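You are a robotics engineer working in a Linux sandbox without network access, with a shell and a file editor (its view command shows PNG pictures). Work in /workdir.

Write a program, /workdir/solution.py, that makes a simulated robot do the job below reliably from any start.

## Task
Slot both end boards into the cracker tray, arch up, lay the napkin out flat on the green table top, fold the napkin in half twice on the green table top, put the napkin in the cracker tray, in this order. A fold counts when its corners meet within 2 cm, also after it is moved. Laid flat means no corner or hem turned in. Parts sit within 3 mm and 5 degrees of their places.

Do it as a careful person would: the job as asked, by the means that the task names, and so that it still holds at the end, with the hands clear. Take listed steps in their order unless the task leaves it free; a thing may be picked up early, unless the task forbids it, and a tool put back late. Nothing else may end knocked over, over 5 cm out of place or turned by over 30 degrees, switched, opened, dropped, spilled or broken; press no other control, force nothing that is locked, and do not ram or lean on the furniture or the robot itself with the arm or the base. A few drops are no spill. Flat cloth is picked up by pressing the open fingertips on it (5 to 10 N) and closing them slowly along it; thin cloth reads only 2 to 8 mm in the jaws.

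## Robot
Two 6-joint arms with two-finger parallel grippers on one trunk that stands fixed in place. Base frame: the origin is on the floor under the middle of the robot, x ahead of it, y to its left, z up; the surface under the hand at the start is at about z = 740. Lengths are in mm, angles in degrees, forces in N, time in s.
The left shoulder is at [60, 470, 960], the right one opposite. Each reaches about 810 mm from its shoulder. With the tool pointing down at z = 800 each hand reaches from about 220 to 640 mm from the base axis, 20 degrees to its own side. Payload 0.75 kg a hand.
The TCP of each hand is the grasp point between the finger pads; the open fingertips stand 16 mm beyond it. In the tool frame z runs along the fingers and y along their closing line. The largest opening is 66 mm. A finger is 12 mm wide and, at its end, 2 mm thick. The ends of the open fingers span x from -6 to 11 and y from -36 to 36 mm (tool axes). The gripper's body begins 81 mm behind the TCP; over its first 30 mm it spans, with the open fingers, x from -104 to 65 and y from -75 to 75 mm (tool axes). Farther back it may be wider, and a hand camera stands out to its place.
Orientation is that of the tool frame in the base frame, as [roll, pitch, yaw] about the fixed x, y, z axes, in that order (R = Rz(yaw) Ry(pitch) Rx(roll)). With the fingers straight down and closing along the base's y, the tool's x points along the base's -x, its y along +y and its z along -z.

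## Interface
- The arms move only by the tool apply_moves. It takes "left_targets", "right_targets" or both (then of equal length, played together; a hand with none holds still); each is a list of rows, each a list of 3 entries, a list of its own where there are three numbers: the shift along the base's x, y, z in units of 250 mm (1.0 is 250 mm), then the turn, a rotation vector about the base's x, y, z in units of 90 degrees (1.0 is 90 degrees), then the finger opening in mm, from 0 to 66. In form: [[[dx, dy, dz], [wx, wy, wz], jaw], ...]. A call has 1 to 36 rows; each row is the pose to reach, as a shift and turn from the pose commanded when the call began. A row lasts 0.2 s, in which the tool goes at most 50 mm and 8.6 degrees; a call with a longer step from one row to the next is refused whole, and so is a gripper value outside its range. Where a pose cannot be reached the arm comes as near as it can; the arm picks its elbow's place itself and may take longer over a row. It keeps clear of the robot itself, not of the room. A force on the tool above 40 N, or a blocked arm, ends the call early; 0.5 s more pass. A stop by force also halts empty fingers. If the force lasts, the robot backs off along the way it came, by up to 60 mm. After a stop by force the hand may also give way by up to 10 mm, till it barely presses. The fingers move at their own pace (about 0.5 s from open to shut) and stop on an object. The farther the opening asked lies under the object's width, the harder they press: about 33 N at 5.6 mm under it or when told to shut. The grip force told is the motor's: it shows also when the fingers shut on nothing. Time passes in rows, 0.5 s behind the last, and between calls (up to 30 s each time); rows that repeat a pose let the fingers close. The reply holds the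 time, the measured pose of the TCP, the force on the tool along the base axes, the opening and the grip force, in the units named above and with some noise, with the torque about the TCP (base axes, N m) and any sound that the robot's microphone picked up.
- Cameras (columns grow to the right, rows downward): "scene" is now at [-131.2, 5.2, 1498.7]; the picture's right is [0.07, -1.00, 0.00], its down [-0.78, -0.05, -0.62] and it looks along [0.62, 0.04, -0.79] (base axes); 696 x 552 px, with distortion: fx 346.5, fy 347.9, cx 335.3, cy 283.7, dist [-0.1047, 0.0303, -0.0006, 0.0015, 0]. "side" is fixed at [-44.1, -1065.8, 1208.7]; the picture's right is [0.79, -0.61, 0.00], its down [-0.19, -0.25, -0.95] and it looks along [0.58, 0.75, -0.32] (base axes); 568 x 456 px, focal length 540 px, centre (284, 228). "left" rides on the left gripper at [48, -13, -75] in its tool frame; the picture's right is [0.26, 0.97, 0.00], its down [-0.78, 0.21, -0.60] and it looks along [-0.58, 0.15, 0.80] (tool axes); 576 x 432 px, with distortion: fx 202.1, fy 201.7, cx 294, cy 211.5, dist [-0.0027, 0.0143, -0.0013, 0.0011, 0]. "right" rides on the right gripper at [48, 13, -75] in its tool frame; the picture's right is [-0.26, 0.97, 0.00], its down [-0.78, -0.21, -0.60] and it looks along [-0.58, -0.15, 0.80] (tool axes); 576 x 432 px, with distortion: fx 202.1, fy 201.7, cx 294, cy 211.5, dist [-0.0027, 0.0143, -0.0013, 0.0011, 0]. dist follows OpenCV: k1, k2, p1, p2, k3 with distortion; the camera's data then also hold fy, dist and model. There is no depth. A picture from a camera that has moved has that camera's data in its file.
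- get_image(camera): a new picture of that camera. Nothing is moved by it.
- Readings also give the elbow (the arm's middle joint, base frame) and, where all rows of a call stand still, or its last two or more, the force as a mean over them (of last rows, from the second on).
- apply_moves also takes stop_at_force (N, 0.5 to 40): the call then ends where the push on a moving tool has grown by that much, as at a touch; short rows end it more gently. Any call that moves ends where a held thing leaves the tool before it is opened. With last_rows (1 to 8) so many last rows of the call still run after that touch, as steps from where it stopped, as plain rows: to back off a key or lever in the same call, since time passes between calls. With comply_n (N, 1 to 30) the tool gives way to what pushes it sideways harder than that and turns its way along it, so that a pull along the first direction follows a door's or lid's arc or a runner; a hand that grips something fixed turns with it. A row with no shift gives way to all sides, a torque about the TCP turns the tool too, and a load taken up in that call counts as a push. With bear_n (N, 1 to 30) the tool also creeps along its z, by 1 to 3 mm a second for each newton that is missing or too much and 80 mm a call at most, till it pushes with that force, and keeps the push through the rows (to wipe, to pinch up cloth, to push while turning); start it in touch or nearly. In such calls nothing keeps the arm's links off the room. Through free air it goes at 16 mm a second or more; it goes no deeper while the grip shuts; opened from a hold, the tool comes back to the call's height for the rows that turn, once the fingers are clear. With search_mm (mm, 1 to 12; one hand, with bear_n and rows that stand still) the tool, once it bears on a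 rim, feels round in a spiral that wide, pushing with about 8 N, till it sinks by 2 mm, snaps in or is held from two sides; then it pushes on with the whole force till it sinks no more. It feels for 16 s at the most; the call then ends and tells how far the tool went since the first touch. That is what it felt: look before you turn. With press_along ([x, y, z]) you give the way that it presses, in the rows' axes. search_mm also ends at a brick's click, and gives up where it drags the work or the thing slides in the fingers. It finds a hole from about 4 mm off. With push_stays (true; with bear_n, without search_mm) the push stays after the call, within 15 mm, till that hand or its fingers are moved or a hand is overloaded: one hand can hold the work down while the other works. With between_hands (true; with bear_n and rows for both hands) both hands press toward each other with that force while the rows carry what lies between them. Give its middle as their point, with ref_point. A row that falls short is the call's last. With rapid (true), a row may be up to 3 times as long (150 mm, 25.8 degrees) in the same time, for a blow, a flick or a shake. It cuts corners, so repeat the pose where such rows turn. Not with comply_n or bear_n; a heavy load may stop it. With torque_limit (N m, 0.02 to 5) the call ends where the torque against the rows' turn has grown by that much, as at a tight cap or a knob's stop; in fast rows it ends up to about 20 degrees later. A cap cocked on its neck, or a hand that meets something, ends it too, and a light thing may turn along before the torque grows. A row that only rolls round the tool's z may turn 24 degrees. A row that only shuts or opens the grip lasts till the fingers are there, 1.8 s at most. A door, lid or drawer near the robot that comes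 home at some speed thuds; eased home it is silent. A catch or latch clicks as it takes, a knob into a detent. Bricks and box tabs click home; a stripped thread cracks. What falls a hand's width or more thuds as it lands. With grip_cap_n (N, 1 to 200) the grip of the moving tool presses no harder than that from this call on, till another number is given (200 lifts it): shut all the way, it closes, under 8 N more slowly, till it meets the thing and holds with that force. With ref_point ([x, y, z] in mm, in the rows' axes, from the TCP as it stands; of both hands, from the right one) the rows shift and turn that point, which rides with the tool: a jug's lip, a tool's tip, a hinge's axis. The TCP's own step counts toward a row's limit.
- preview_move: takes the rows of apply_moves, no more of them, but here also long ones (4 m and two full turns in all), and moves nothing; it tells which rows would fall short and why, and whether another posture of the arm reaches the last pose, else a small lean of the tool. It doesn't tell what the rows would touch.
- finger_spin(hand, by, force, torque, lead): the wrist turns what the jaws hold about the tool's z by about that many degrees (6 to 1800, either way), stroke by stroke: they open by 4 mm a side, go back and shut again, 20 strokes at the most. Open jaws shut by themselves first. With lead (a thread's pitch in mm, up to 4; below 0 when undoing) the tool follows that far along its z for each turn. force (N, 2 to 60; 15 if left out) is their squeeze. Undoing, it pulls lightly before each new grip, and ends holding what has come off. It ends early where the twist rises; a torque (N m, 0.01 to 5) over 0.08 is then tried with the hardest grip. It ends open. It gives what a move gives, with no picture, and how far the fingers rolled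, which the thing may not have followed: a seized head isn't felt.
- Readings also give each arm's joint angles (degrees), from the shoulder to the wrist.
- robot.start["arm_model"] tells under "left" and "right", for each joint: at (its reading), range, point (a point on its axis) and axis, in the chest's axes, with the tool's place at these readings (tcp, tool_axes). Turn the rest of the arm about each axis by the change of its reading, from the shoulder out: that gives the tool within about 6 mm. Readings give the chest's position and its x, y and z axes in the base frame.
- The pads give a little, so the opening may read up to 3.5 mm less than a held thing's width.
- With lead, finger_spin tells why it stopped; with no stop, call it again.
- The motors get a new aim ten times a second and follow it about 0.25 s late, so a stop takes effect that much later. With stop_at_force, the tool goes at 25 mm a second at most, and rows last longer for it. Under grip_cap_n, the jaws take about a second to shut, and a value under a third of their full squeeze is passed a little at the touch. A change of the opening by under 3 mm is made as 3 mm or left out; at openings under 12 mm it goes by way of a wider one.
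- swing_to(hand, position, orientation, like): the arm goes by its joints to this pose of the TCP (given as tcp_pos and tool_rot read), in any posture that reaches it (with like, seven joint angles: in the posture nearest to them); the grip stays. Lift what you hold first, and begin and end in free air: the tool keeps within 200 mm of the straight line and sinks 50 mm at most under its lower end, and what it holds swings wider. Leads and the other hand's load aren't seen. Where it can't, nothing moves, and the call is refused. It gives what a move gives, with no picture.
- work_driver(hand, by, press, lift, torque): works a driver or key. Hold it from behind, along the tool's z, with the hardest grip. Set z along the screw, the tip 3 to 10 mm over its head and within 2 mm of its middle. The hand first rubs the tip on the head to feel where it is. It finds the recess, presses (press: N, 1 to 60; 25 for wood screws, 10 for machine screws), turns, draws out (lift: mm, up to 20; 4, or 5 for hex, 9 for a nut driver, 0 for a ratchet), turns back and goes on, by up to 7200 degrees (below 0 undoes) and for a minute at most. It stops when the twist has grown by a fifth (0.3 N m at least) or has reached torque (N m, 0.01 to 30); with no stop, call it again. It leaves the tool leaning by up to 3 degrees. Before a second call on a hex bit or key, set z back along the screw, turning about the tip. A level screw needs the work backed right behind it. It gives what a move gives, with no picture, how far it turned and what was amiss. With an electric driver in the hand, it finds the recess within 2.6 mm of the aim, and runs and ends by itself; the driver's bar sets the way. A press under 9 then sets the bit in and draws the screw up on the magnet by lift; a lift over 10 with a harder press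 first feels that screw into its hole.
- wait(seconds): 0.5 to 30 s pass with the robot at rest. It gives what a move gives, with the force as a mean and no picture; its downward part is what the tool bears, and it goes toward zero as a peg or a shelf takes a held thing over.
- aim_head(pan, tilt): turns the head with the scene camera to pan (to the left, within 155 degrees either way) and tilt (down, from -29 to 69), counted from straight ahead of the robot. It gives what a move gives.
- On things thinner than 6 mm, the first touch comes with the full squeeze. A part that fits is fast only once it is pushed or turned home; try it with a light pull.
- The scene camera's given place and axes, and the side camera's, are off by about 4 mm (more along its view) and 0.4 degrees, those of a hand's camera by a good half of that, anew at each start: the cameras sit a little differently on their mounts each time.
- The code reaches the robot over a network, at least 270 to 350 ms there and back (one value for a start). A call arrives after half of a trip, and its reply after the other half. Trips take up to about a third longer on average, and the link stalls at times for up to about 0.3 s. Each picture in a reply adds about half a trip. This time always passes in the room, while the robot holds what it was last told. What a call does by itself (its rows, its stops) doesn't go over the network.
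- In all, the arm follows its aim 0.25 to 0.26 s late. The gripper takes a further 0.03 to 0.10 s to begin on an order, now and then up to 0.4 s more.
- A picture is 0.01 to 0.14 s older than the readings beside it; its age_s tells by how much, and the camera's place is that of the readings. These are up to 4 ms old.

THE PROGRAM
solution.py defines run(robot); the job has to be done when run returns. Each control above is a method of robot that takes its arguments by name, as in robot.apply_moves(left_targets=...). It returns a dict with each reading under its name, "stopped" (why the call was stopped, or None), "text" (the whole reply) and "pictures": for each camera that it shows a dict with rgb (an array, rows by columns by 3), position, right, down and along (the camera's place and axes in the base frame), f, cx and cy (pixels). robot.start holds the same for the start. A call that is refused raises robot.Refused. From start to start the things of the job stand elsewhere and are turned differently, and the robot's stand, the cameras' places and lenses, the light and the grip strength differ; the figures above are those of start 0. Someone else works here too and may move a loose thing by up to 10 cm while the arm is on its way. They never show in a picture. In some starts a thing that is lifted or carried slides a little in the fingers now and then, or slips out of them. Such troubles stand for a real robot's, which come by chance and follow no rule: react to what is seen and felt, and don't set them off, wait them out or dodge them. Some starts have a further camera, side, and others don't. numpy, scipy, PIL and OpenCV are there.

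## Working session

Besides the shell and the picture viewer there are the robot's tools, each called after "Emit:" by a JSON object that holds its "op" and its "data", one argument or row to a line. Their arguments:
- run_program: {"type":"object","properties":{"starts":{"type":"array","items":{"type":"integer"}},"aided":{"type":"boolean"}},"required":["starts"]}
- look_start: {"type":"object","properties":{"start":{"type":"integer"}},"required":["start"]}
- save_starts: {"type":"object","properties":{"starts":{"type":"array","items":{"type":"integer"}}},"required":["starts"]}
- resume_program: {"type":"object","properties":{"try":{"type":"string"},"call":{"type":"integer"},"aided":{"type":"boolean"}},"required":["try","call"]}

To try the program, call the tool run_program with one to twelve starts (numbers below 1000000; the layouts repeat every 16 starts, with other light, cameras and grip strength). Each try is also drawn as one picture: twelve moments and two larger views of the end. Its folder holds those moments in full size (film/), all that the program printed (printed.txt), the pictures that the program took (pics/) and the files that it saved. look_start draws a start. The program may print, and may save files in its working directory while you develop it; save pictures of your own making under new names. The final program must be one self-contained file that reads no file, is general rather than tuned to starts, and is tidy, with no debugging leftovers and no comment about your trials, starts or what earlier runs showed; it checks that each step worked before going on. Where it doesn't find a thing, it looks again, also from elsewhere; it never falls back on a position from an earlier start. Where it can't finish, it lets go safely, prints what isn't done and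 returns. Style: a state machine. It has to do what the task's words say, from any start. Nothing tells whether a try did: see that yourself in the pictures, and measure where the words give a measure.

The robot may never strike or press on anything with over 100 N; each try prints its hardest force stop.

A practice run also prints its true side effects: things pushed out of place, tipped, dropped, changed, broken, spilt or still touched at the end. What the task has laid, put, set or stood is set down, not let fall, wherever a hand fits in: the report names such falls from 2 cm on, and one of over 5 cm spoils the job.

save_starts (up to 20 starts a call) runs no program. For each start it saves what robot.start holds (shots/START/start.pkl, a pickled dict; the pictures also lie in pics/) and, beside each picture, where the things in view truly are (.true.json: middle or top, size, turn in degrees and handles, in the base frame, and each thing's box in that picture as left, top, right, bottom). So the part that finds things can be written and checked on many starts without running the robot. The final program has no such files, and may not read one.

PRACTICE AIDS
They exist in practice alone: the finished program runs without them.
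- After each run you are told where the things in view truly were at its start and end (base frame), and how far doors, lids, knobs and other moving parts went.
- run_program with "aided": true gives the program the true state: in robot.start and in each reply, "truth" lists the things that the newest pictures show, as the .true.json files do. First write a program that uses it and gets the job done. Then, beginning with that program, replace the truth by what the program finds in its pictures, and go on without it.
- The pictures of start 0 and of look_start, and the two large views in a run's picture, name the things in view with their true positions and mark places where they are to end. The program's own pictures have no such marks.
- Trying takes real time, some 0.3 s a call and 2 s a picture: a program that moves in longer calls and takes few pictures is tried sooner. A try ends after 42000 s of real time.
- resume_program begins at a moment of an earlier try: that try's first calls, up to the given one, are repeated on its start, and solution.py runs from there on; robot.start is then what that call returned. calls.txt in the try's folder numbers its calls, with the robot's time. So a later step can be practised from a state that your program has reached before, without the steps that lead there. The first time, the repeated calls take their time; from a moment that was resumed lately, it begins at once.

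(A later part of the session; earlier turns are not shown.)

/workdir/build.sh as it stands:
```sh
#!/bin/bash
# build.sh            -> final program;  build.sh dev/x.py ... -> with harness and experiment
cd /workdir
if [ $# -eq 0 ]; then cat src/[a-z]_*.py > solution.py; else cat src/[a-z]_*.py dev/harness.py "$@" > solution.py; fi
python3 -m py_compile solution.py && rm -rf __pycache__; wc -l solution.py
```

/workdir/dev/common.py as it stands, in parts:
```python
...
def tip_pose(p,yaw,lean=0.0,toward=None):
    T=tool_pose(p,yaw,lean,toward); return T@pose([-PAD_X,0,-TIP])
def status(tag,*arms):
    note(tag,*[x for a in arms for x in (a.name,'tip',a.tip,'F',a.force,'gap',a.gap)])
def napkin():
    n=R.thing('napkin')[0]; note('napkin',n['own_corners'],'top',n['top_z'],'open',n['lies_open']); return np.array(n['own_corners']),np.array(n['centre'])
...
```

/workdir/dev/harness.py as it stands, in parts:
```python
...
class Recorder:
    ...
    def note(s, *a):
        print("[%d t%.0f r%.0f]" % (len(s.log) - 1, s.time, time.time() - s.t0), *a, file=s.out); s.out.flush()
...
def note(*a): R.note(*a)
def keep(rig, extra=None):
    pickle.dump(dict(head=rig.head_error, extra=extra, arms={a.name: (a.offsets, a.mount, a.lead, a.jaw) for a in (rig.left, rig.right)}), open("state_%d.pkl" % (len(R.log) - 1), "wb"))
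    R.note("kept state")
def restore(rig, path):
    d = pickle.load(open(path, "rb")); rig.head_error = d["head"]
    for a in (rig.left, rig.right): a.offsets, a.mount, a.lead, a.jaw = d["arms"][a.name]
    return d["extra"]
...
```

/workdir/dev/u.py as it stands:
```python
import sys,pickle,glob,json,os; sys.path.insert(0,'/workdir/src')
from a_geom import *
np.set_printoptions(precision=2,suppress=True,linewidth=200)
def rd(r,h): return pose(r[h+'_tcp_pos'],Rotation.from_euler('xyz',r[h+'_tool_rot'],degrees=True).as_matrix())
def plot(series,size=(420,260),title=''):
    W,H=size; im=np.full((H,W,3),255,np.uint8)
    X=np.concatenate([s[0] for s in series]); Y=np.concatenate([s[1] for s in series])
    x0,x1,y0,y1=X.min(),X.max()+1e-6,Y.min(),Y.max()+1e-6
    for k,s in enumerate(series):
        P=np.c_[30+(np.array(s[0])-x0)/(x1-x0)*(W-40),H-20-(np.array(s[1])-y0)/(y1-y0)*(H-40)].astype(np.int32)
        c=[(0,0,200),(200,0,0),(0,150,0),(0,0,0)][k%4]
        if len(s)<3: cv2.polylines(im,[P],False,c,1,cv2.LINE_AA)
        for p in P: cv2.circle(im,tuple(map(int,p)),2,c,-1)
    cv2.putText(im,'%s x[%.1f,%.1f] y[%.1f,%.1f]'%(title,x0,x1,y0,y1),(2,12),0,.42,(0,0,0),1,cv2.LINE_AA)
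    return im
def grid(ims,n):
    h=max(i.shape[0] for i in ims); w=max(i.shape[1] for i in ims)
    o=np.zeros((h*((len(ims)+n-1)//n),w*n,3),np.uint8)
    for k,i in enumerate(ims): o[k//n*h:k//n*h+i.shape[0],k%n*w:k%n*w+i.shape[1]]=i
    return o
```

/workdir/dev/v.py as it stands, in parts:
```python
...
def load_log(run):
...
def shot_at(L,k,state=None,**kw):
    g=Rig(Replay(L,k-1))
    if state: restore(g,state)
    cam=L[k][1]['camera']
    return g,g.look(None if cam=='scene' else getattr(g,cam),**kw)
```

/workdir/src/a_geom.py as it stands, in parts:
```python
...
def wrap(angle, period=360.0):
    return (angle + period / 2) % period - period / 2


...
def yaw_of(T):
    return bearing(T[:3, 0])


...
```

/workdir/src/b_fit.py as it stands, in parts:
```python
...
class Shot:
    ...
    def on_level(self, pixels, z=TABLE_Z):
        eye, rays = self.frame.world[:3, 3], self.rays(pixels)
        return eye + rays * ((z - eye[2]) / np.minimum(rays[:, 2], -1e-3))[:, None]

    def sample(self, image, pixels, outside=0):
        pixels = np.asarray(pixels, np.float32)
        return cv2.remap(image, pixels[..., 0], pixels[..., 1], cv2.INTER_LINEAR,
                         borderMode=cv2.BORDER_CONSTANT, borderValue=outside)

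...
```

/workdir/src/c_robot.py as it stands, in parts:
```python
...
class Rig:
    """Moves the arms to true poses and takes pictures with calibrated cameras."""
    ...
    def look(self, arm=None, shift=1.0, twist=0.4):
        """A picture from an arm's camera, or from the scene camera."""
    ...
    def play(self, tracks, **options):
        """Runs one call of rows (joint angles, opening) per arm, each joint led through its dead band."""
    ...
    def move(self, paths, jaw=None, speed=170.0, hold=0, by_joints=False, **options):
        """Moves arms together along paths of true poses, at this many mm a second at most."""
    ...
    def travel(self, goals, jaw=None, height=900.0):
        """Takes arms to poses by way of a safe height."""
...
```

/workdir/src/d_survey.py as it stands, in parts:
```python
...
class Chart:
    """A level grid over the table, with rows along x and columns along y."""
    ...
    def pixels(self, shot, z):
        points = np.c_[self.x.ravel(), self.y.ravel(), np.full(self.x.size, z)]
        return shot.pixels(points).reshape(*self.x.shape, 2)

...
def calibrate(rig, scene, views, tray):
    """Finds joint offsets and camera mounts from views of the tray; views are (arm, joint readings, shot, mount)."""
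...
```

Emit:
{"op": "run_program", "data": {
  "starts": [0,3,5,9,4,6,10,11],
  "aided": true
}}

```text
start 0: the program ran to its end; ended at 73 s after 35 calls; force stops 0; side effects: party napkin is still touched; picture: runs/006_start0/film.png
truly, at the start (base frame, mm): cracker tray middle [418.0, -350.0, 761.0], turned -8.0 degrees; end board middle [612.0, -293.0, 775.0], turned -100.0 degrees; end board middle [655.0, -301.0, 775.0], turned -100.0 degrees; napkin middle [425.0, 376.0, 759.0], its own corners [[376.0, 390.0, 740.0], [350.0, 308.0, 741.0], [526.0, 376.0, 741.0], [437.0, 501.0, 741.0]], 28% lying open; green table top top [595.0, 40.0, 740.0], turned -90.0 degrees; cracker tray top [418.0, -350.0, 748.0], turned -8.0 degrees; pineapple pulp bundle middle [365.0, -740.0, 763.0], turned -90.0 degrees; small saucer middle [365.0, -740.0, 748.0], turned -90.0 degrees; juice glass middle [345.0, -855.0, 765.0], turned -90.0 degrees; wooden piston middle [400.0, -635.0, 763.0], turned -90.0 degrees; perforated sleeve middle [535.0, -665.0, 775.0], turned -90.0 degrees; juice pan middle [519.0, -815.0, 753.0], turned -90.0 degrees; press frame middle [472.0, -1040.0, 858.0], turned -90.0 degrees
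truly, at the end (base frame, mm): cracker tray middle [418.0, -350.0, 761.0], turned -8.0 degrees; end board middle [612.0, -293.0, 775.0], turned -100.0 degrees; end board middle [655.0, -301.0, 775.0], turned -100.0 degrees; napkin middle [425.0, 374.0, 769.0], its own corners [[376.0, 381.0, 741.0], [355.0, 312.0, 791.0], [531.0, 375.0, 741.0], [417.0, 503.0, 741.0]], 27% lying open; green table top top [595.0, 40.0, 740.0], turned -90.0 degrees; cracker tray top [418.0, -350.0, 748.0], turned -8.0 degrees; wooden piston middle [400.0, -635.0, 763.0], turned -90.0 degrees; pineapple pulp bundle middle [365.0, -740.0, 763.0], turned -90.0 degrees; small saucer middle [365.0, -740.0, 748.0], turned -90.0 degrees; perforated sleeve middle [535.0, -665.0, 775.0], turned -90.0 degrees; leaflet middle [762.0, 117.0, 873.0], turned -90.0 degrees
calls 35 sim 72 real 356

start 3: the program ran to its end; ended at 67 s after 35 calls; force stops 0; side effects: none; picture: runs/006_start3/film.png
truly, at the start (base frame, mm): cracker tray middle [424.0, -257.0, 761.0], turned -95.0 degrees; end board middle [646.0, -157.0, 775.0], turned -86.0 degrees; end board middle [690.0, -154.0, 775.0], turned -86.0 degrees; napkin middle [503.0, 403.0, 756.0], its own corners [[456.0, 439.0, 740.0], [428.0, 330.0, 741.0], [617.0, 362.0, 741.0], [582.0, 530.0, 741.0]], 32% lying open; green table top top [595.0, 90.0, 740.0], turned -90.0 degrees; cracker tray top [424.0, -257.0, 748.0], turned -95.0 degrees; pineapple pulp bundle middle [365.0, -690.0, 763.0], turned -90.0 degrees; juice glass middle [345.0, -805.0, 765.0], turned -90.0 degrees; small saucer middle [365.0, -690.0, 748.0], turned -90.0 degrees; juice pan middle [519.0, -765.0, 753.0], turned -90.0 degrees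; perforated sleeve middle [535.0, -615.0, 775.0], turned -90.0 degrees; wooden piston middle [400.0, -585.0, 763.0], turned -90.0 degrees; press frame middle [472.0, -990.0, 858.0], turned -90.0 degrees
truly, at the end (base frame, mm): cracker tray middle [424.0, -257.0, 761.0], turned -95.0 degrees; end board middle [646.0, -157.0, 775.0], turned -86.0 degrees; end board middle [690.0, -154.0, 775.0], turned -86.0 degrees; napkin middle [499.0, 401.0, 755.0], its own corners [[451.0, 437.0, 740.0], [418.0, 326.0, 741.0], [618.0, 361.0, 741.0], [555.0, 542.0, 741.0]], 34% lying open; green table top top [595.0, 90.0, 740.0], turned -90.0 degrees; cracker tray top [424.0, -257.0, 748.0], turned -95.0 degrees; wooden piston middle [400.0, -585.0, 763.0], turned -90.0 degrees; pineapple pulp bundle middle [365.0, -690.0, 763.0], turned -90.0 degrees; small saucer middle [365.0, -690.0, 748.0], turned -90.0 degrees; perforated sleeve middle [535.0, -615.0, 775.0], turned -90.0 degrees; juice glass middle [345.0, -805.0, 765.0], turned -90.0 degrees; leaflet middle [836.0, 146.0, 873.0], turned -87.0 degrees
calls 35 sim 66 real 296

start 5: the program ran to its end; ended at 74 s after 35 calls; force stops 0; side effects: party napkin is still touched; picture: runs/006_start5/film.png
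truly, at the start (base frame, mm): cracker tray middle [412.0, -325.0, 761.0], turned -97.0 degrees; end board middle [634.0, -233.0, 775.0], turned -101.0 degrees; end board middle [677.0, -242.0, 775.0], turned -101.0 degrees; napkin middle [461.0, 363.0, 758.0], its own corners [[439.0, 423.0, 741.0], [358.0, 369.0, 744.0], [551.0, 301.0, 741.0], [537.0, 446.0, 741.0]], 24% lying open; green table top top [595.0, 40.0, 740.0], turned -90.0 degrees; cracker tray top [412.0, -325.0, 748.0], turned -97.0 degrees; pineapple pulp bundle middle [365.0, -740.0, 763.0], turned -90.0 degrees; small saucer middle [365.0, -740.0, 748.0], turned -90.0 degrees; wooden piston middle [400.0, -635.0, 763.0], turned -90.0 degrees; juice glass middle [345.0, -855.0, 765.0], turned -90.0 degrees; perforated sleeve middle [535.0, -665.0, 775.0], turned -90.0 degrees; juice pan middle [519.0, -815.0, 753.0], turned -90.0 degrees; press frame middle [472.0, -1040.0, 858.0], turned -90.0 degrees
truly, at the end (base frame, mm): cracker tray middle [412.0, -325.0, 761.0], turned -97.0 degrees; end board middle [634.0, -233.0, 775.0], turned -101.0 degrees; end board middle [677.0, -242.0, 775.0], turned -101.0 degrees; napkin middle [465.0, 368.0, 759.0], its own corners [[434.0, 427.0, 741.0], [361.0, 358.0, 741.0], [571.0, 319.0, 741.0], [529.0, 460.0, 748.0]], 24% lying open; green table top top [595.0, 40.0, 740.0], turned -90.0 degrees; cracker tray top [412.0, -325.0, 748.0], turned -97.0 degrees; wooden piston middle [400.0, -635.0, 763.0], turned -90.0 degrees; pineapple pulp bundle middle [365.0, -740.0, 763.0], turned -90.0 degrees; small saucer middle [365.0, -740.0, 748.0], turned -90.0 degrees; perforated sleeve middle [535.0, -665.0, 775.0], turned -90.0 degrees; leaflet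 middle [747.0, 118.0, 873.0], turned -87.0 degrees
calls 35 sim 73 real 412

start 9: the program ran to its end; ended at 67 s after 35 calls; force stops 0; side effects: party napkin is still touched; picture: runs/006_start9/film.png
truly, at the start (base frame, mm): cracker tray middle [362.0, -301.0, 761.0], turned -89.0 degrees; end board middle [583.0, -216.0, 775.0], turned -77.0 degrees; end board middle [626.0, -206.0, 775.0], turned -77.0 degrees; napkin middle [403.0, 327.0, 756.0], its own corners [[345.0, 357.0, 740.0], [303.0, 263.0, 741.0], [500.0, 318.0, 741.0], [441.0, 462.0, 741.0]], 33% lying open; green table top top [545.0, 40.0, 740.0], turned -90.0 degrees; cracker tray top [362.0, -301.0, 748.0], turned -89.0 degrees; pineapple pulp bundle middle [315.0, -740.0, 763.0], turned -90.0 degrees; small saucer middle [315.0, -740.0, 748.0], turned -90.0 degrees; wooden piston middle [350.0, -635.0, 763.0], turned -90.0 degrees; juice glass middle [295.0, -855.0, 765.0], turned -90.0 degrees; perforated sleeve middle [485.0, -665.0, 775.0], turned -90.0 degrees; juice pan middle [469.0, -815.0, 753.0], turned -90.0 degrees; press frame middle [422.0, -1040.0, 858.0], turned -90.0 degrees
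truly, at the end (base frame, mm): cracker tray middle [362.0, -301.0, 761.0], turned -89.0 degrees; end board middle [583.0, -216.0, 775.0], turned -77.0 degrees; end board middle [626.0, -206.0, 775.0], turned -77.0 degrees; napkin middle [403.0, 332.0, 758.0], its own corners [[341.0, 355.0, 741.0], [335.0, 284.0, 808.0], [501.0, 318.0, 741.0], [452.0, 475.0, 741.0]], 36% lying open; green table top top [545.0, 40.0, 740.0], turned -90.0 degrees; cracker tray top [362.0, -301.0, 748.0], turned -89.0 degrees; wooden piston middle [350.0, -635.0, 763.0], turned -90.0 degrees; pineapple pulp bundle middle [315.0, -740.0, 763.0], turned -90.0 degrees; perforated sleeve middle [485.0, -665.0, 775.0], turned -90.0 degrees; small saucer middle [315.0, -740.0, 748.0], turned -90.0 degrees
calls 35 sim 67 real 375

start 4: the program ran to its end; ended at 66 s after 35 calls; force stops 0; side effects: party napkin is still touched; picture: runs/006_start4/film.png
truly, at the start (base frame, mm): cracker tray middle [351.0, -256.0, 761.0], turned -87.0 degrees; end board middle [565.0, -134.0, 775.0], turned -111.0 degrees; end board middle [606.0, -149.0, 775.0], turned -111.0 degrees; napkin middle [397.0, 352.0, 759.0], its own corners [[378.0, 427.0, 741.0], [302.0, 354.0, 741.0], [480.0, 277.0, 741.0], [510.0, 408.0, 741.0]], 26% lying open; green table top top [545.0, 90.0, 740.0], turned -90.0 degrees; cracker tray top [351.0, -256.0, 748.0], turned -87.0 degrees; pineapple pulp bundle middle [315.0, -690.0, 763.0], turned -90.0 degrees; small saucer middle [315.0, -690.0, 748.0], turned -90.0 degrees; wooden piston middle [350.0, -585.0, 763.0], turned -90.0 degrees; perforated sleeve middle [485.0, -615.0, 775.0], turned -90.0 degrees; juice glass middle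 [295.0, -805.0, 765.0], turned -90.0 degrees; juice pan middle [469.0, -765.0, 753.0], turned -90.0 degrees; press frame middle [422.0, -990.0, 858.0], turned -90.0 degrees
truly, at the end (base frame, mm): cracker tray middle [351.0, -256.0, 761.0], turned -87.0 degrees; end board middle [565.0, -134.0, 775.0], turned -111.0 degrees; end board middle [606.0, -149.0, 775.0], turned -111.0 degrees; napkin middle [388.0, 350.0, 760.0], its own corners [[358.0, 430.0, 741.0], [292.0, 340.0, 741.0], [455.0, 271.0, 741.0], [523.0, 410.0, 741.0]], 31% lying open; green table top top [545.0, 90.0, 740.0], turned -90.0 degrees; cracker tray top [351.0, -256.0, 748.0], turned -87.0 degrees; wooden piston middle [350.0, -585.0, 763.0], turned -90.0 degrees; pineapple pulp bundle middle [315.0, -690.0, 763.0], turned -90.0 degrees; small saucer middle [315.0, -690.0, 748.0], turned -90.0 degrees; perforated sleeve middle [485.0, -615.0, 775.0], turned -90.0 degrees; juice glass middle [295.0, -805.0, 765.0], turned -90.0 degrees
calls 35 sim 66 real 375

start 6: the program ran to its end; ended at 65 s after 35 calls; force stops 0; side effects: none; picture: runs/006_start6/film.png
truly, at the start (base frame, mm): cracker tray middle [352.0, -332.0, 761.0], turned -84.0 degrees; end board middle [595.0, -253.0, 775.0], turned -81.0 degrees; end board middle [638.0, -246.0, 775.0], turned -81.0 degrees; napkin middle [344.0, 309.0, 760.0], its own corners [[311.0, 363.0, 741.0], [246.0, 282.0, 742.0], [453.0, 275.0, 741.0], [368.0, 401.0, 743.0]], 25% lying open; green table top top [545.0, 90.0, 740.0], turned -90.0 degrees; cracker tray top [352.0, -332.0, 748.0], turned -84.0 degrees; pineapple pulp bundle middle [315.0, -690.0, 763.0], turned -90.0 degrees; small saucer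 middle [315.0, -690.0, 748.0], turned -90.0 degrees; juice glass middle [295.0, -805.0, 765.0], turned -90.0 degrees; wooden piston middle [350.0, -585.0, 763.0], turned -90.0 degrees; perforated sleeve middle [485.0, -615.0, 775.0], turned -90.0 degrees; juice pan middle [469.0, -765.0, 753.0], turned -90.0 degrees; press frame middle [422.0, -990.0, 858.0], turned -90.0 degrees; leaflet middle [694.0, 172.0, 873.0], turned -100.0 degrees
truly, at the end (base frame, mm): cracker tray middle [352.0, -332.0, 761.0], turned -84.0 degrees; end board middle [595.0, -253.0, 775.0], turned -81.0 degrees; end board middle [638.0, -246.0, 775.0], turned -81.0 degrees; napkin middle [344.0, 314.0, 756.0], its own corners [[323.0, 364.0, 741.0], [242.0, 282.0, 743.0], [451.0, 285.0, 741.0], [360.0, 400.0, 748.0]], 25% lying open; green table top top [545.0, 90.0, 740.0], turned -90.0 degrees; cracker tray top [352.0, -332.0, 748.0], turned -84.0 degrees; wooden piston middle [350.0, -585.0, 763.0], turned -90.0 degrees; pineapple pulp bundle middle [315.0, -690.0, 763.0], turned -90.0 degrees; small saucer middle [315.0, -690.0, 748.0], turned -90.0 degrees; perforated sleeve middle [485.0, -615.0, 775.0], turned -90.0 degrees; juice glass middle [295.0, -805.0, 765.0], turned -90.0 degrees
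calls 35 sim 64 real 328

start 10: the program ran to its end; ended at 74 s after 35 calls; force stops 0; side effects: party napkin is still touched; picture: runs/006_start10/film.png
truly, at the start (base frame, mm): cracker tray middle [358.0, -330.0, 761.0], turned -94.0 degrees; end board middle [549.0, -142.0, 775.0], turned -101.0 degrees; end board middle [592.0, -151.0, 775.0], turned -101.0 degrees; napkin middle [368.0, 307.0, 759.0], its own corners [[337.0, 347.0, 741.0], [260.0, 296.0, 741.0], [458.0, 227.0, 741.0], [481.0, 399.0, 762.0]], 30% lying open; green table top top [545.0, 40.0, 740.0], turned -90.0 degrees; cracker tray top [358.0, -330.0, 748.0], turned -94.0 degrees; pineapple pulp bundle middle [315.0, -740.0, 763.0], turned -90.0 degrees; small saucer middle [315.0, -740.0, 748.0], turned -90.0 degrees; wooden piston middle [350.0, -635.0, 763.0], turned -90.0 degrees; perforated sleeve middle [485.0, -665.0, 775.0], turned -90.0 degrees; juice glass middle [295.0, -855.0, 765.0], turned -90.0 degrees; juice pan middle [469.0, -815.0, 753.0], turned -90.0 degrees; leaflet middle [734.0, 78.0, 873.0], turned -91.0 degrees; press frame middle [422.0, -1040.0, 858.0], turned -90.0 degrees
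truly, at the end (base frame, mm): cracker tray middle [358.0, -330.0, 761.0], turned -94.0 degrees; end board middle [549.0, -142.0, 775.0], turned -101.0 degrees; end board middle [592.0, -151.0, 775.0], turned -101.0 degrees; napkin middle [368.0, 312.0, 762.0], its own corners [[332.0, 350.0, 741.0], [281.0, 291.0, 789.0], [453.0, 217.0, 741.0], [476.0, 388.0, 741.0]], 32% lying open; green table top top [545.0, 40.0, 740.0], turned -90.0 degrees; cracker tray top [358.0, -330.0, 748.0], turned -94.0 degrees; wooden piston middle [350.0, -635.0, 763.0], turned -90.0 degrees; pineapple pulp bundle middle [315.0, -740.0, 763.0], turned -90.0 degrees; perforated sleeve middle [485.0, -665.0, 775.0], turned -90.0 degrees; small saucer middle [315.0, -740.0, 748.0], turned -90.0 degrees
calls 35 sim 73 real 415

start 11: the program ran to its end; ended at 65 s after 35 calls; force stops 0; side effects: party napkin is still touched; picture: runs/006_start11/film.png
truly, at the start (base frame, mm): cracker tray middle [400.0, -270.0, 761.0], turned -93.0 degrees; end board middle [621.0, -233.0, 775.0], turned -120.0 degrees; end board middle [659.0, -255.0, 775.0], turned -120.0 degrees; napkin middle [452.0, 397.0, 756.0], its own corners [[399.0, 450.0, 740.0], [340.0, 369.0, 744.0], [544.0, 354.0, 741.0], [484.0, 511.0, 741.0]], 33% lying open; green table top top [595.0, 90.0, 740.0], turned -90.0 degrees; cracker tray top [400.0, -270.0, 748.0], turned -93.0 degrees; pineapple pulp bundle middle [365.0, -690.0, 763.0], turned -90.0 degrees; small saucer middle [365.0, -690.0, 748.0], turned -90.0 degrees; juice glass middle [345.0, -805.0, 765.0], turned -90.0 degrees; wooden piston middle [400.0, -585.0, 763.0], turned -90.0 degrees; perforated sleeve middle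 [535.0, -615.0, 775.0], turned -90.0 degrees; juice pan middle [519.0, -765.0, 753.0], turned -90.0 degrees; press frame middle [472.0, -990.0, 858.0], turned -90.0 degrees
truly, at the end (base frame, mm): cracker tray middle [400.0, -270.0, 761.0], turned -93.0 degrees; end board middle [621.0, -233.0, 775.0], turned -120.0 degrees; end board middle [659.0, -255.0, 775.0], turned -120.0 degrees; napkin middle [451.0, 393.0, 760.0], its own corners [[389.0, 459.0, 741.0], [341.0, 378.0, 804.0], [544.0, 354.0, 741.0], [485.0, 503.0, 741.0]], 33% lying open; green table top top [595.0, 90.0, 740.0], turned -90.0 degrees; cracker tray top [400.0, -270.0, 748.0], turned -93.0 degrees; wooden piston middle [400.0, -585.0, 763.0], turned -90.0 degrees; pineapple pulp bundle middle [365.0, -690.0, 763.0], turned -90.0 degrees; small saucer middle [365.0, -690.0, 748.0], turned -90.0 degrees; perforated sleeve middle [535.0, -615.0, 775.0], turned -90.0 degrees; juice glass middle [345.0, -805.0, 765.0], turned -90.0 degrees
calls 35 sim 64 real 358
```

```bash
cd /workdir; for s in 0 3 5 9 4 6 10 11; do echo == $s; grep -E "TRIAL|bear|shut|lifted|text|stopped" runs/006_start$s/dev.txt | cut -c1-130; done; python3 -c "
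import sys
sys.path.insert(0,'dev')
from u import *
ims=[]
for s in (0,3,5,9,4,6,10,11):
    fs=sorted(glob.glob(f'runs/006_start{s}/pics/*_left.png'))[-6:]
    for f in fs: ims.append(cv2.imread(f)[50:230,170:430])
cv2.imwrite('v/a.png',grid(ims,6))"
```

```text
== 0
[16 t37 r117] TRIAL 3 40 30 0 1
[19 t47 r152] bear left tip [431.2 470.6 742.4] F [ 0.2 -1.5  8.8] gap 39.7
[21 t50 r180] shut 2.4s left tip [431.4 470.7 742.2] F [-2.  -0.2 10.7] gap 0.0
[23 t52 r201] lifted left tip [435.1 472.5 785.3] F [-1.6  0.3 -4.1] gap 0.0
[27 t57 r223] TRIAL 1 66 30 0 1
[30 t66 r269] bear left tip [369.1 329.3 742.8] F [ 2.8 -2.3  4.3] gap 65.9
[32 t70 r317] shut 3.8s left tip [369.4 330.3 743.4] F [-1.  -0.5  8.7] gap 3.0
[34 t72 r351] lifted left tip [371.7 328.  785.3] F [ 0.5 -0.2 -1.7] gap 3.0
== 3
[16 t36 r108] TRIAL 3 50 35 0 1
[19 t46 r145] bear left tip [560.5 501.  738. ] F [-3.1 -0.3  9.9] gap 49.7
[21 t48 r168] shut 2.0s left tip [561.2 498.6 738.1] F [ 2.6 -1.1  9.5] gap 0.0
[23 t50 r192] lifted left tip [559.6 499.3 780.2] F [ 1.3 -0.6 -1.5] gap 0.0
[27 t55 r207] TRIAL 1 40 12 90 1
[30 t62 r246] bear left tip [436.  337.5 738.9] F [-2.6  0.1 14.9] gap 39.8
[32 t64 r275] shut 2.0s left tip [438.2 341.9 739.3] F [1.7 0.4 7.2] gap 0.0
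[34 t66 r295] lifted left tip [432.  337.9 784.1] F [-0.4  0.2 -2. ] gap 0.0
== 5
[16 t36 r110] TRIAL 3 66 42 0 1
[19 t46 r153] bear left tip [504.  415.4 741.6] F [-2.4  0.9  8.4] gap 65.6
[21 t48 r186] shut 2.4s left tip [505.7 413.6 743.8] F [-0.7 -0.6 11.6] gap 5.9
[23 t50 r208] lifted left tip [503.1 414.8 783.2] F [-1.5  0.  -3.5] gap 2.4
[27 t55 r263] TRIAL 1 40 25 0 1
[30 t65 r314] bear left tip [379.4 369.6 741.4] F [ 2.2 -1.   5.9] gap 39.4
[32 t71 r388] shut 6.4s left tip [379.4 371.9 741.4] F [-1.3  1.7  8.7] gap 1.1
[34 t73 r408] lifted left tip [380.4 368.5 787.2] F [-0.5 -0.8 -2.5] gap 0.7
== 9
[16 t36 r113] TRIAL 3 40 28 90 1
[19 t44 r143] bear left tip [429.8 435.  739.8] F [-6.8  1.1 12. ] gap 39.8
[21 t50 r213] shut 6.4s left tip [432.6 435.4 739.7] F [-4.   1.1  9.7] gap 2.4
[23 t52 r242] lifted left tip [434.1 434.  781.9] F [-1.   0.6 -2.8] gap 2.4
[27 t56 r286] TRIAL 1 50 20 0 1
[30 t63 r321] bear left tip [319.  274.2 741.4] F [-2.   1.8 19.1] gap 51.0
[32 t65 r347] shut 2.0s left tip [319.6 274.5 741.7] F [ 1.1 -1.4  5.9] gap 1.7
[34 t67 r371] lifted left tip [317.9 274.7 787.4] F [-1.5  0.  -3.1] gap 1.7
== 4
[16 t35 r103] TRIAL 3 40 12 90 1
[19 t43 r135] bear left tip [496.1 402.3 740.9] F [-5.6  2.4 10.3] gap 39.6
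[21 t49 r216] shut 6.3s left tip [499.1 401.9 740.7] F [-2.2  2.3  9.4] gap 2.7
[23 t51 r243] lifted left tip [496.7 401.7 780.3] F [-0.8 -0.5 -2.6] gap 2.1
[27 t56 r287] TRIAL 1 40 28 90 1
[30 t62 r320] bear left tip [327.7 352.5 742.6] F [-0.7  1.3 13.5] gap 39.6
[32 t64 r344] shut 1.8s left tip [328.9 352.3 742.4] F [1.3 1.  6.7] gap 1.5
[34 t66 r371] lifted left tip [324.3 354.7 788.8] F [-0.1  1.  -3.4] gap 1.5
== 6
[16 t36 r114] TRIAL 3 50 35 0 5
[19 t45 r155] bear left tip [352.4 368.6 741. ] F [-3.5  3.2 12.8] gap 49.8
[21 t49 r204] shut 3.3s left tip [353.9 367.5 740.9] F [-1.5  0.   8.6] gap 3.2
[23 t51 r235] lifted left tip [357.6 367.9 788.7] F [-1.8 -0.3 -2.6] gap 2.9
[27 t55 r288] TRIAL 1 30 5 90 1
[29 t60 r299]   text: left hand out of reach, approached as far as the arm can: row 5 (row 5: the arm would meet the robot's body;
[30 t61 r304]   text: left hand out of reach, approached as far as the arm can: row 1 (row 1: the arm would meet the robot's body;
[30 t61 r304] bear left tip [245.9 283.8 746.1] F [ 0.4 -0.3  2. ] gap 29.8
[32 t62 r311] shut 1.7s left tip [244.2 285.4 744.1] F [-0.1 -0.3  2.1] gap 0.0
[34 t64 r326] lifted left tip [245.8 283.2 788.9] F [-1.3 -0.8 -3.2] gap 0.0
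== 10
[16 t35 r108] TRIAL 3 40 25 45 1
[19 t45 r155] bear left tip [457.6 384.4 741.3] F [-5.1  1.9  9.8] gap 40.3
[21 t52 r238] shut 6.3s left tip [460.1 383.5 741.5] F [-2.9  2.2  9.5] gap 4.2
[23 t54 r266] lifted left tip [462.2 383.  783.9] F [ 0.   0.5 -2.9] gap 1.9
[27 t58 r306] TRIAL 1 50 25 45 1
[30 t68 r349] bear left tip [285.1 299.4 742.4] F [-0.5  0.3  9.8] gap 49.4
[32 t71 r379] shut 2.9s left tip [285.1 298.5 742.4] F [ 1.6 -0.7  9. ] gap 2.7
[34 t73 r411] lifted left tip [285.  298.2 789.3] F [-1.2 -0.2 -2.9] gap 2.7
== 11
[16 t36 r112] TRIAL 3 56 36 90 1
[19 t44 r149] bear left tip [469.7 475.2 741.4] F [-0.1 -0.7  9.2] gap 55.8
[21 t48 r183] shut 3.0s left tip [470.6 476.  741.3] F [-0.9  0.3 10.5] gap 1.8
[23 t50 r210] lifted left tip [468.5 476.1 783.4] F [-0.3 -1.1 -2.8] gap 1.8
[27 t54 r259] TRIAL 1 50 30 0 1
[30 t60 r295] bear left tip [366.7 375.4 742.5] F [-3.8 -0.1 16.2] gap 50.0
[32 t62 r324] shut 1.9s left tip [367.3 378.3 742.7] F [ 0.2 -0.2  6.8] gap 1.4
[34 t64 r354] lifted left tip [364.6 377.9 788.1] F [ 0.1  0.5 -3.2] gap 1.4
```

View /workdir/v/a.png

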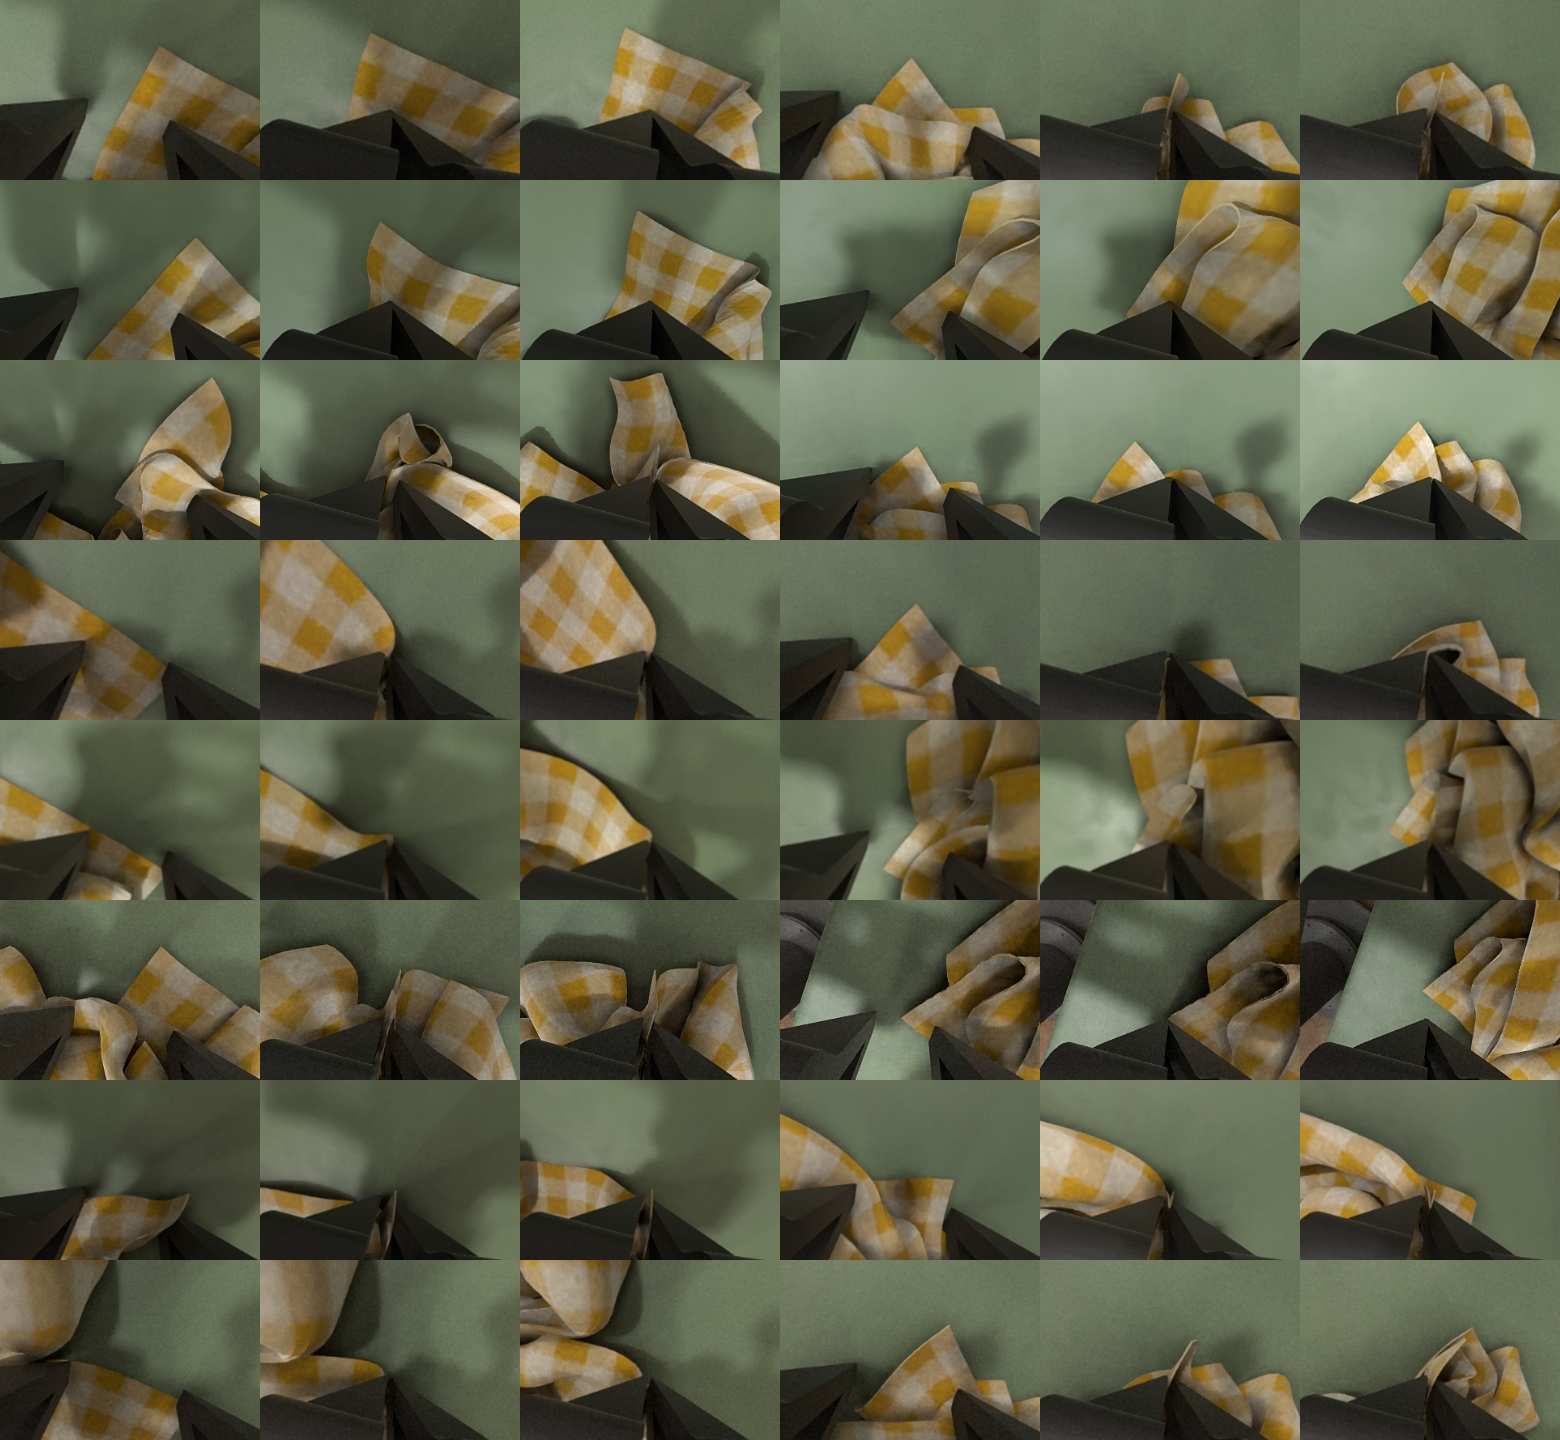

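```bash
cd /workdir
cat > dev/e4.py <<'EOF'
def experiment(R):
    rig=Rig(R); L,Rr=rig.left,rig.right
    restore(rig,'/workdir/runs/006_start9/state_16.pkl'); L.jaw=0
    status('start',L); y0=yaw_of(L.pose); note(y0)
    yaw=180 if abs(wrap(y0-180))<90 else 0
    rig.move({L:[tip_pose([380,390,950],yaw),tip_pose([370,400,1105],yaw)]},hold=1); status('up',L); rig.look(); napkin()
    rig.move({L:[tip_pose([370,330,1090],yaw),tip_pose([370,200,980],yaw),tip_pose([370,0,790],yaw),tip_pose([370,-30,760],yaw)]},speed=150); status('laid',L); rig.look(); napkin()
    rig.move({L:tip_pose([370,-30,743],yaw)},speed=80)
    rig.play({L:[(L.q,0)]*2+[(L.q,40)]},bear_n=3); status('open',L)
    rig.move({L:tip_pose([370,-30,850],yaw)},jaw=40); rig.look(L)
    rig.travel({L:tip_pose([330,250,1050],180)},jaw=66); rig.look(L); rig.look(); napkin()
    keep(rig)
EOF
./build.sh dev/common.py dev/e4.py
```

```text
891 solution.py
```

Emit:
{"op": "resume_program", "data": {
  "try": "006_start9",
  "call": 23,
  "aided": true
}}

```text
start 9: the program ran to its end; ended at 71 s after 11 calls; force stops 0; side effects: none; picture: runs/007_start9/film.png
truly, at the start (base frame, mm): cracker tray middle [362.0, -301.0, 761.0], turned -89.0 degrees; end board middle [583.0, -216.0, 775.0], turned -77.0 degrees; end board middle [626.0, -206.0, 775.0], turned -77.0 degrees; napkin middle [403.0, 327.0, 756.0], its own corners [[345.0, 357.0, 740.0], [303.0, 263.0, 741.0], [500.0, 318.0, 741.0], [441.0, 462.0, 741.0]], 33% lying open; green table top top [545.0, 40.0, 740.0], turned -90.0 degrees; cracker tray top [362.0, -301.0, 748.0], turned -89.0 degrees; pineapple pulp bundle middle [315.0, -740.0, 763.0], turned -90.0 degrees; small saucer middle [315.0, -740.0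, 748.0], turned -90.0 degrees; wooden piston middle [350.0, -635.0, 763.0], turned -90.0 degrees; juice glass middle [295.0, -855.0, 765.0], turned -90.0 degrees; perforated sleeve middle [485.0, -665.0, 775.0], turned -90.0 degrees; juice pan middle [469.0, -815.0, 753.0], turned -90.0 degrees; press frame middle [422.0, -1040.0, 858.0], turned -90.0 degrees
truly, at the end (base frame, mm): cracker tray middle [362.0, -301.0, 761.0], turned -89.0 degrees; end board middle [583.0, -216.0, 775.0], turned -77.0 degrees; end board middle [626.0, -206.0, 775.0], turned -77.0 degrees; napkin middle [389.0, 171.0, 749.0], its own corners [[357.0, 197.0, 741.0], [405.0, 262.0, 741.0], [428.0, 251.0, 741.0], [372.0, -4.0, 741.0]], 53% lying open; green table top top [545.0, 40.0, 740.0], turned -90.0 degrees; cracker tray top [362.0, -301.0, 748.0], turned -89.0 degrees; wooden piston middle [350.0, -635.0, 763.0], turned -90.0 degrees; pineapple pulp bundle middle [315.0, -740.0, 763.0], turned -90.0 degrees; perforated sleeve middle [485.0, -665.0, 775.0], turned -90.0 degrees; small saucer middle [315.0, -740.0, 748.0], turned -90.0 degrees
calls 11 sim 70 real 156
```

```bash
cd /workdir; ls -d runs/007*; cat runs/007*/dev.txt; ls runs/007*/pics
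```

```text
runs/007_start9
[0 t52 r0] start left tip [433.9 433.9 781.7] F [-0.4  0.  -3.5] gap 2.4
[0 t52 r0] 164.16712545047858
[1 t55 r34] up left tip [ 384.8  399.6 1113.2] F [-4.5  1.  -3.5] gap 2.4
[2 t55 r40] napkin [[348.0, 332.0, 830.0], [415.0, 289.0, 741.0], [398.0, 405.0, 822.0], [397.0, 405.0, 1101.0]] top 1125.0 open 0.18
[3 t61 r100] laid left tip [367.4 -27.4 749.5] F [-6.  10.2  1.2] gap 2.4
[4 t61 r105] napkin [[356.0, 200.0, 741.0], [405.0, 264.0, 741.0], [421.0, 250.0, 741.0], [379.0, -13.0, 747.0]] top 783.0 open 0.52
[6 t64 r129] open left tip [369.2 -32.6 741.8] F [ 0.3 -3.9  2.9] gap 40.1
[11 t70 r156] napkin [[357.0, 197.0, 741.0], [405.0, 262.0, 741.0], [428.0, 251.0, 741.0], [372.0, -4.0, 741.0]] top 781.0 open 0.53
[11 t70 r156] kept state
035_scene.json
035_scene.png
038_scene.json
038_scene.png
042_left.json
042_left.png
045_left.json
045_left.png
046_scene.json
046_scene.png
```

```bash
cd /workdir; python3 -c "
import sys
sys.path.insert(0,'dev')
from u import *
d='runs/007_start9/pics/'
z=lambda f:cv2.resize(cv2.imread(d+f)[130:400,60:420],None,fx=1.6,fy=1.6,interpolation=cv2.INTER_CUBIC)
cv2.imwrite('v/a.png',grid([z('035_scene.png'),z('038_scene.png'),z('046_scene.png'),cv2.imread(d+'042_left.png'),cv2.imread(d+'045_left.png')],3))"; cat runs/007*/calls.txt | tail -13
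```

```text
22 50.3 s get_image
23 51.9 s apply_moves
24 55.2 s apply_moves
25 55.5 s get_image
26 61.0 s apply_moves
27 61.3 s get_image
28 62.6 s apply_moves
29 64.2 s apply_moves
30 65.8 s apply_moves
31 66.2 s get_image
32 69.8 s apply_moves
33 70.1 s get_image
34 70.6 s get_image
```

View /workdir/v/a.png

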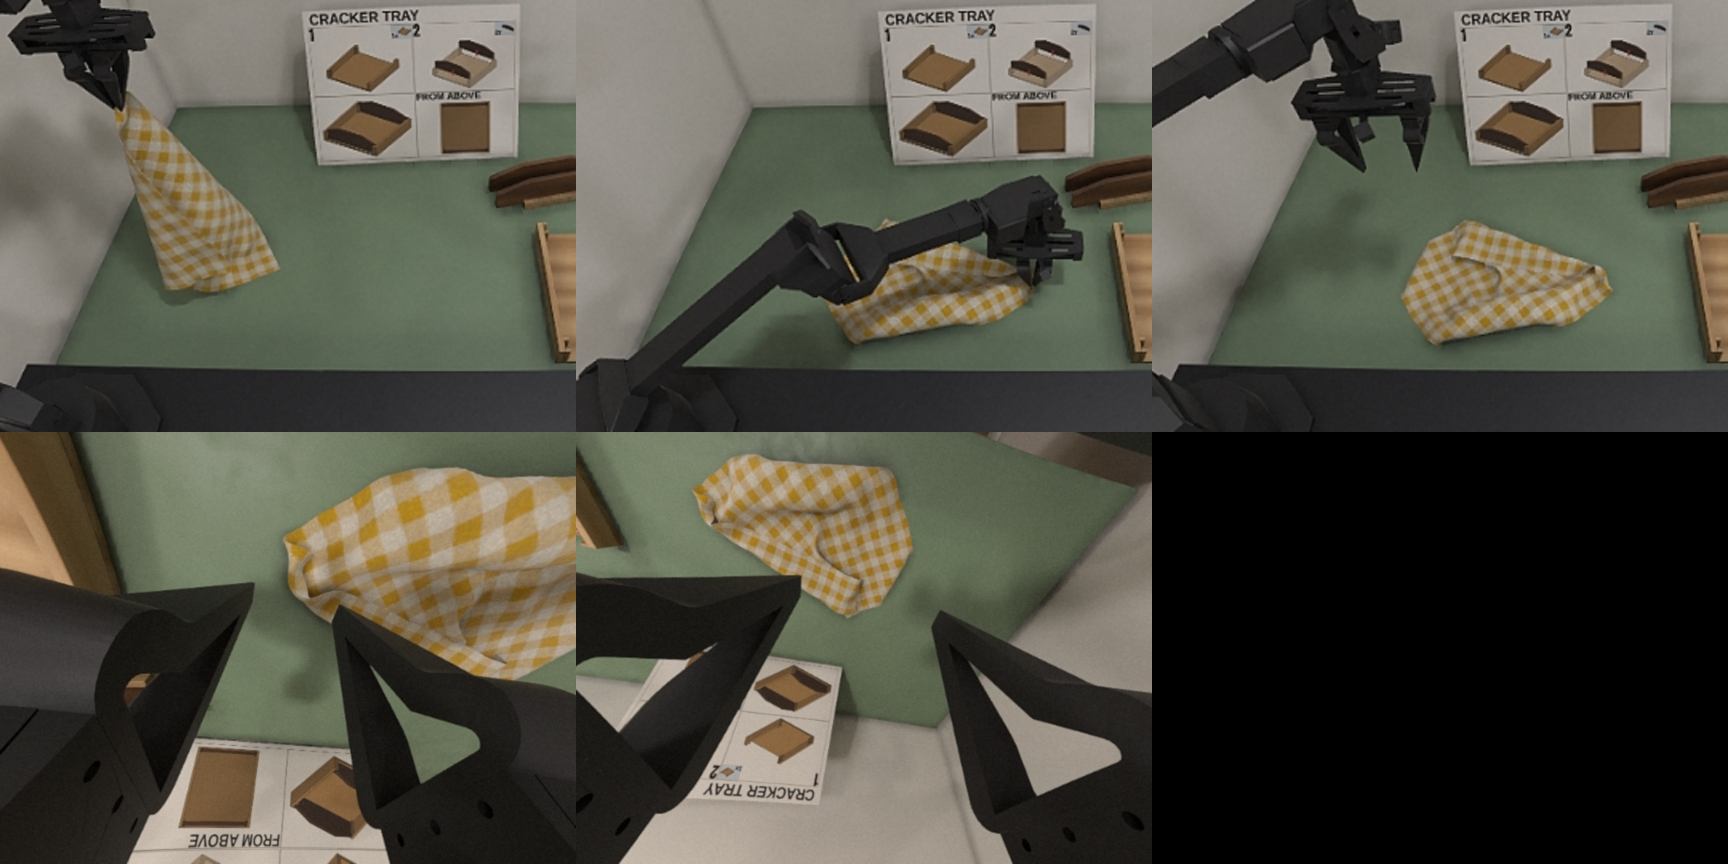

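```bash
cd /workdir; cat > dev/t11.py <<'EOF'
from v import *
ims=[]
for s,k,c in ((0,20,(437,501)),(3,20,(582,530)),(9,20,(441,462)),(11,20,(484,511))):
    L=load_log(f'006_start{s}'); g,sh=shot_at(L,k,f'/workdir/runs/006_start{s}/state_16.pkl')
    ch=Chart((c[0]-80,c[0]+20),(c[1]-70,c[1]+30),0.25)
    im=sh.sample(sh.rgb,ch.pixels(sh,741))[::-1,::-1,::-1]; im=np.clip(im*1.5,0,255).astype(np.uint8).copy()
    cv2.circle(im,(120,80),3,(0,0,255),-1); ims.append(im)
L=load_log('007_start9')
for k in (10,11):
    g,sh=shot_at(L,k,'/workdir/runs/006_start9/state_16.pkl'); ch=Chart((200,600),(-50,350),1.0)
    ims.append(sh.sample(sh.rgb,ch.pixels(sh,741))[::-1,::-1,::-1].astype(np.uint8))
    print(sh.table_rgb)
cv2.imwrite('/workdir/v/a.png',grid(ims,3))
g,sh=shot_at(L,11,'/workdir/runs/006_start9/state_16.pkl')
for z in (780,800,820,840): print(z,sh.on_level([[79,358],[330,361]],z))
EOF
cd dev; python3 t11.py
```

```text
[ 95.32 105.05  82.39]
[ 89.81 102.59  83.95]
780 [[191.9  636.12 780.  ]
 [198.91   9.7  780.  ]]
800 [[182.87 618.43 800.  ]
 [189.69   9.36 800.  ]]
820 [[173.84 600.73 820.  ]
 [180.46   9.03 820.  ]]
840 [[164.81 583.04 840.  ]
 [171.23   8.7  840.  ]]
```

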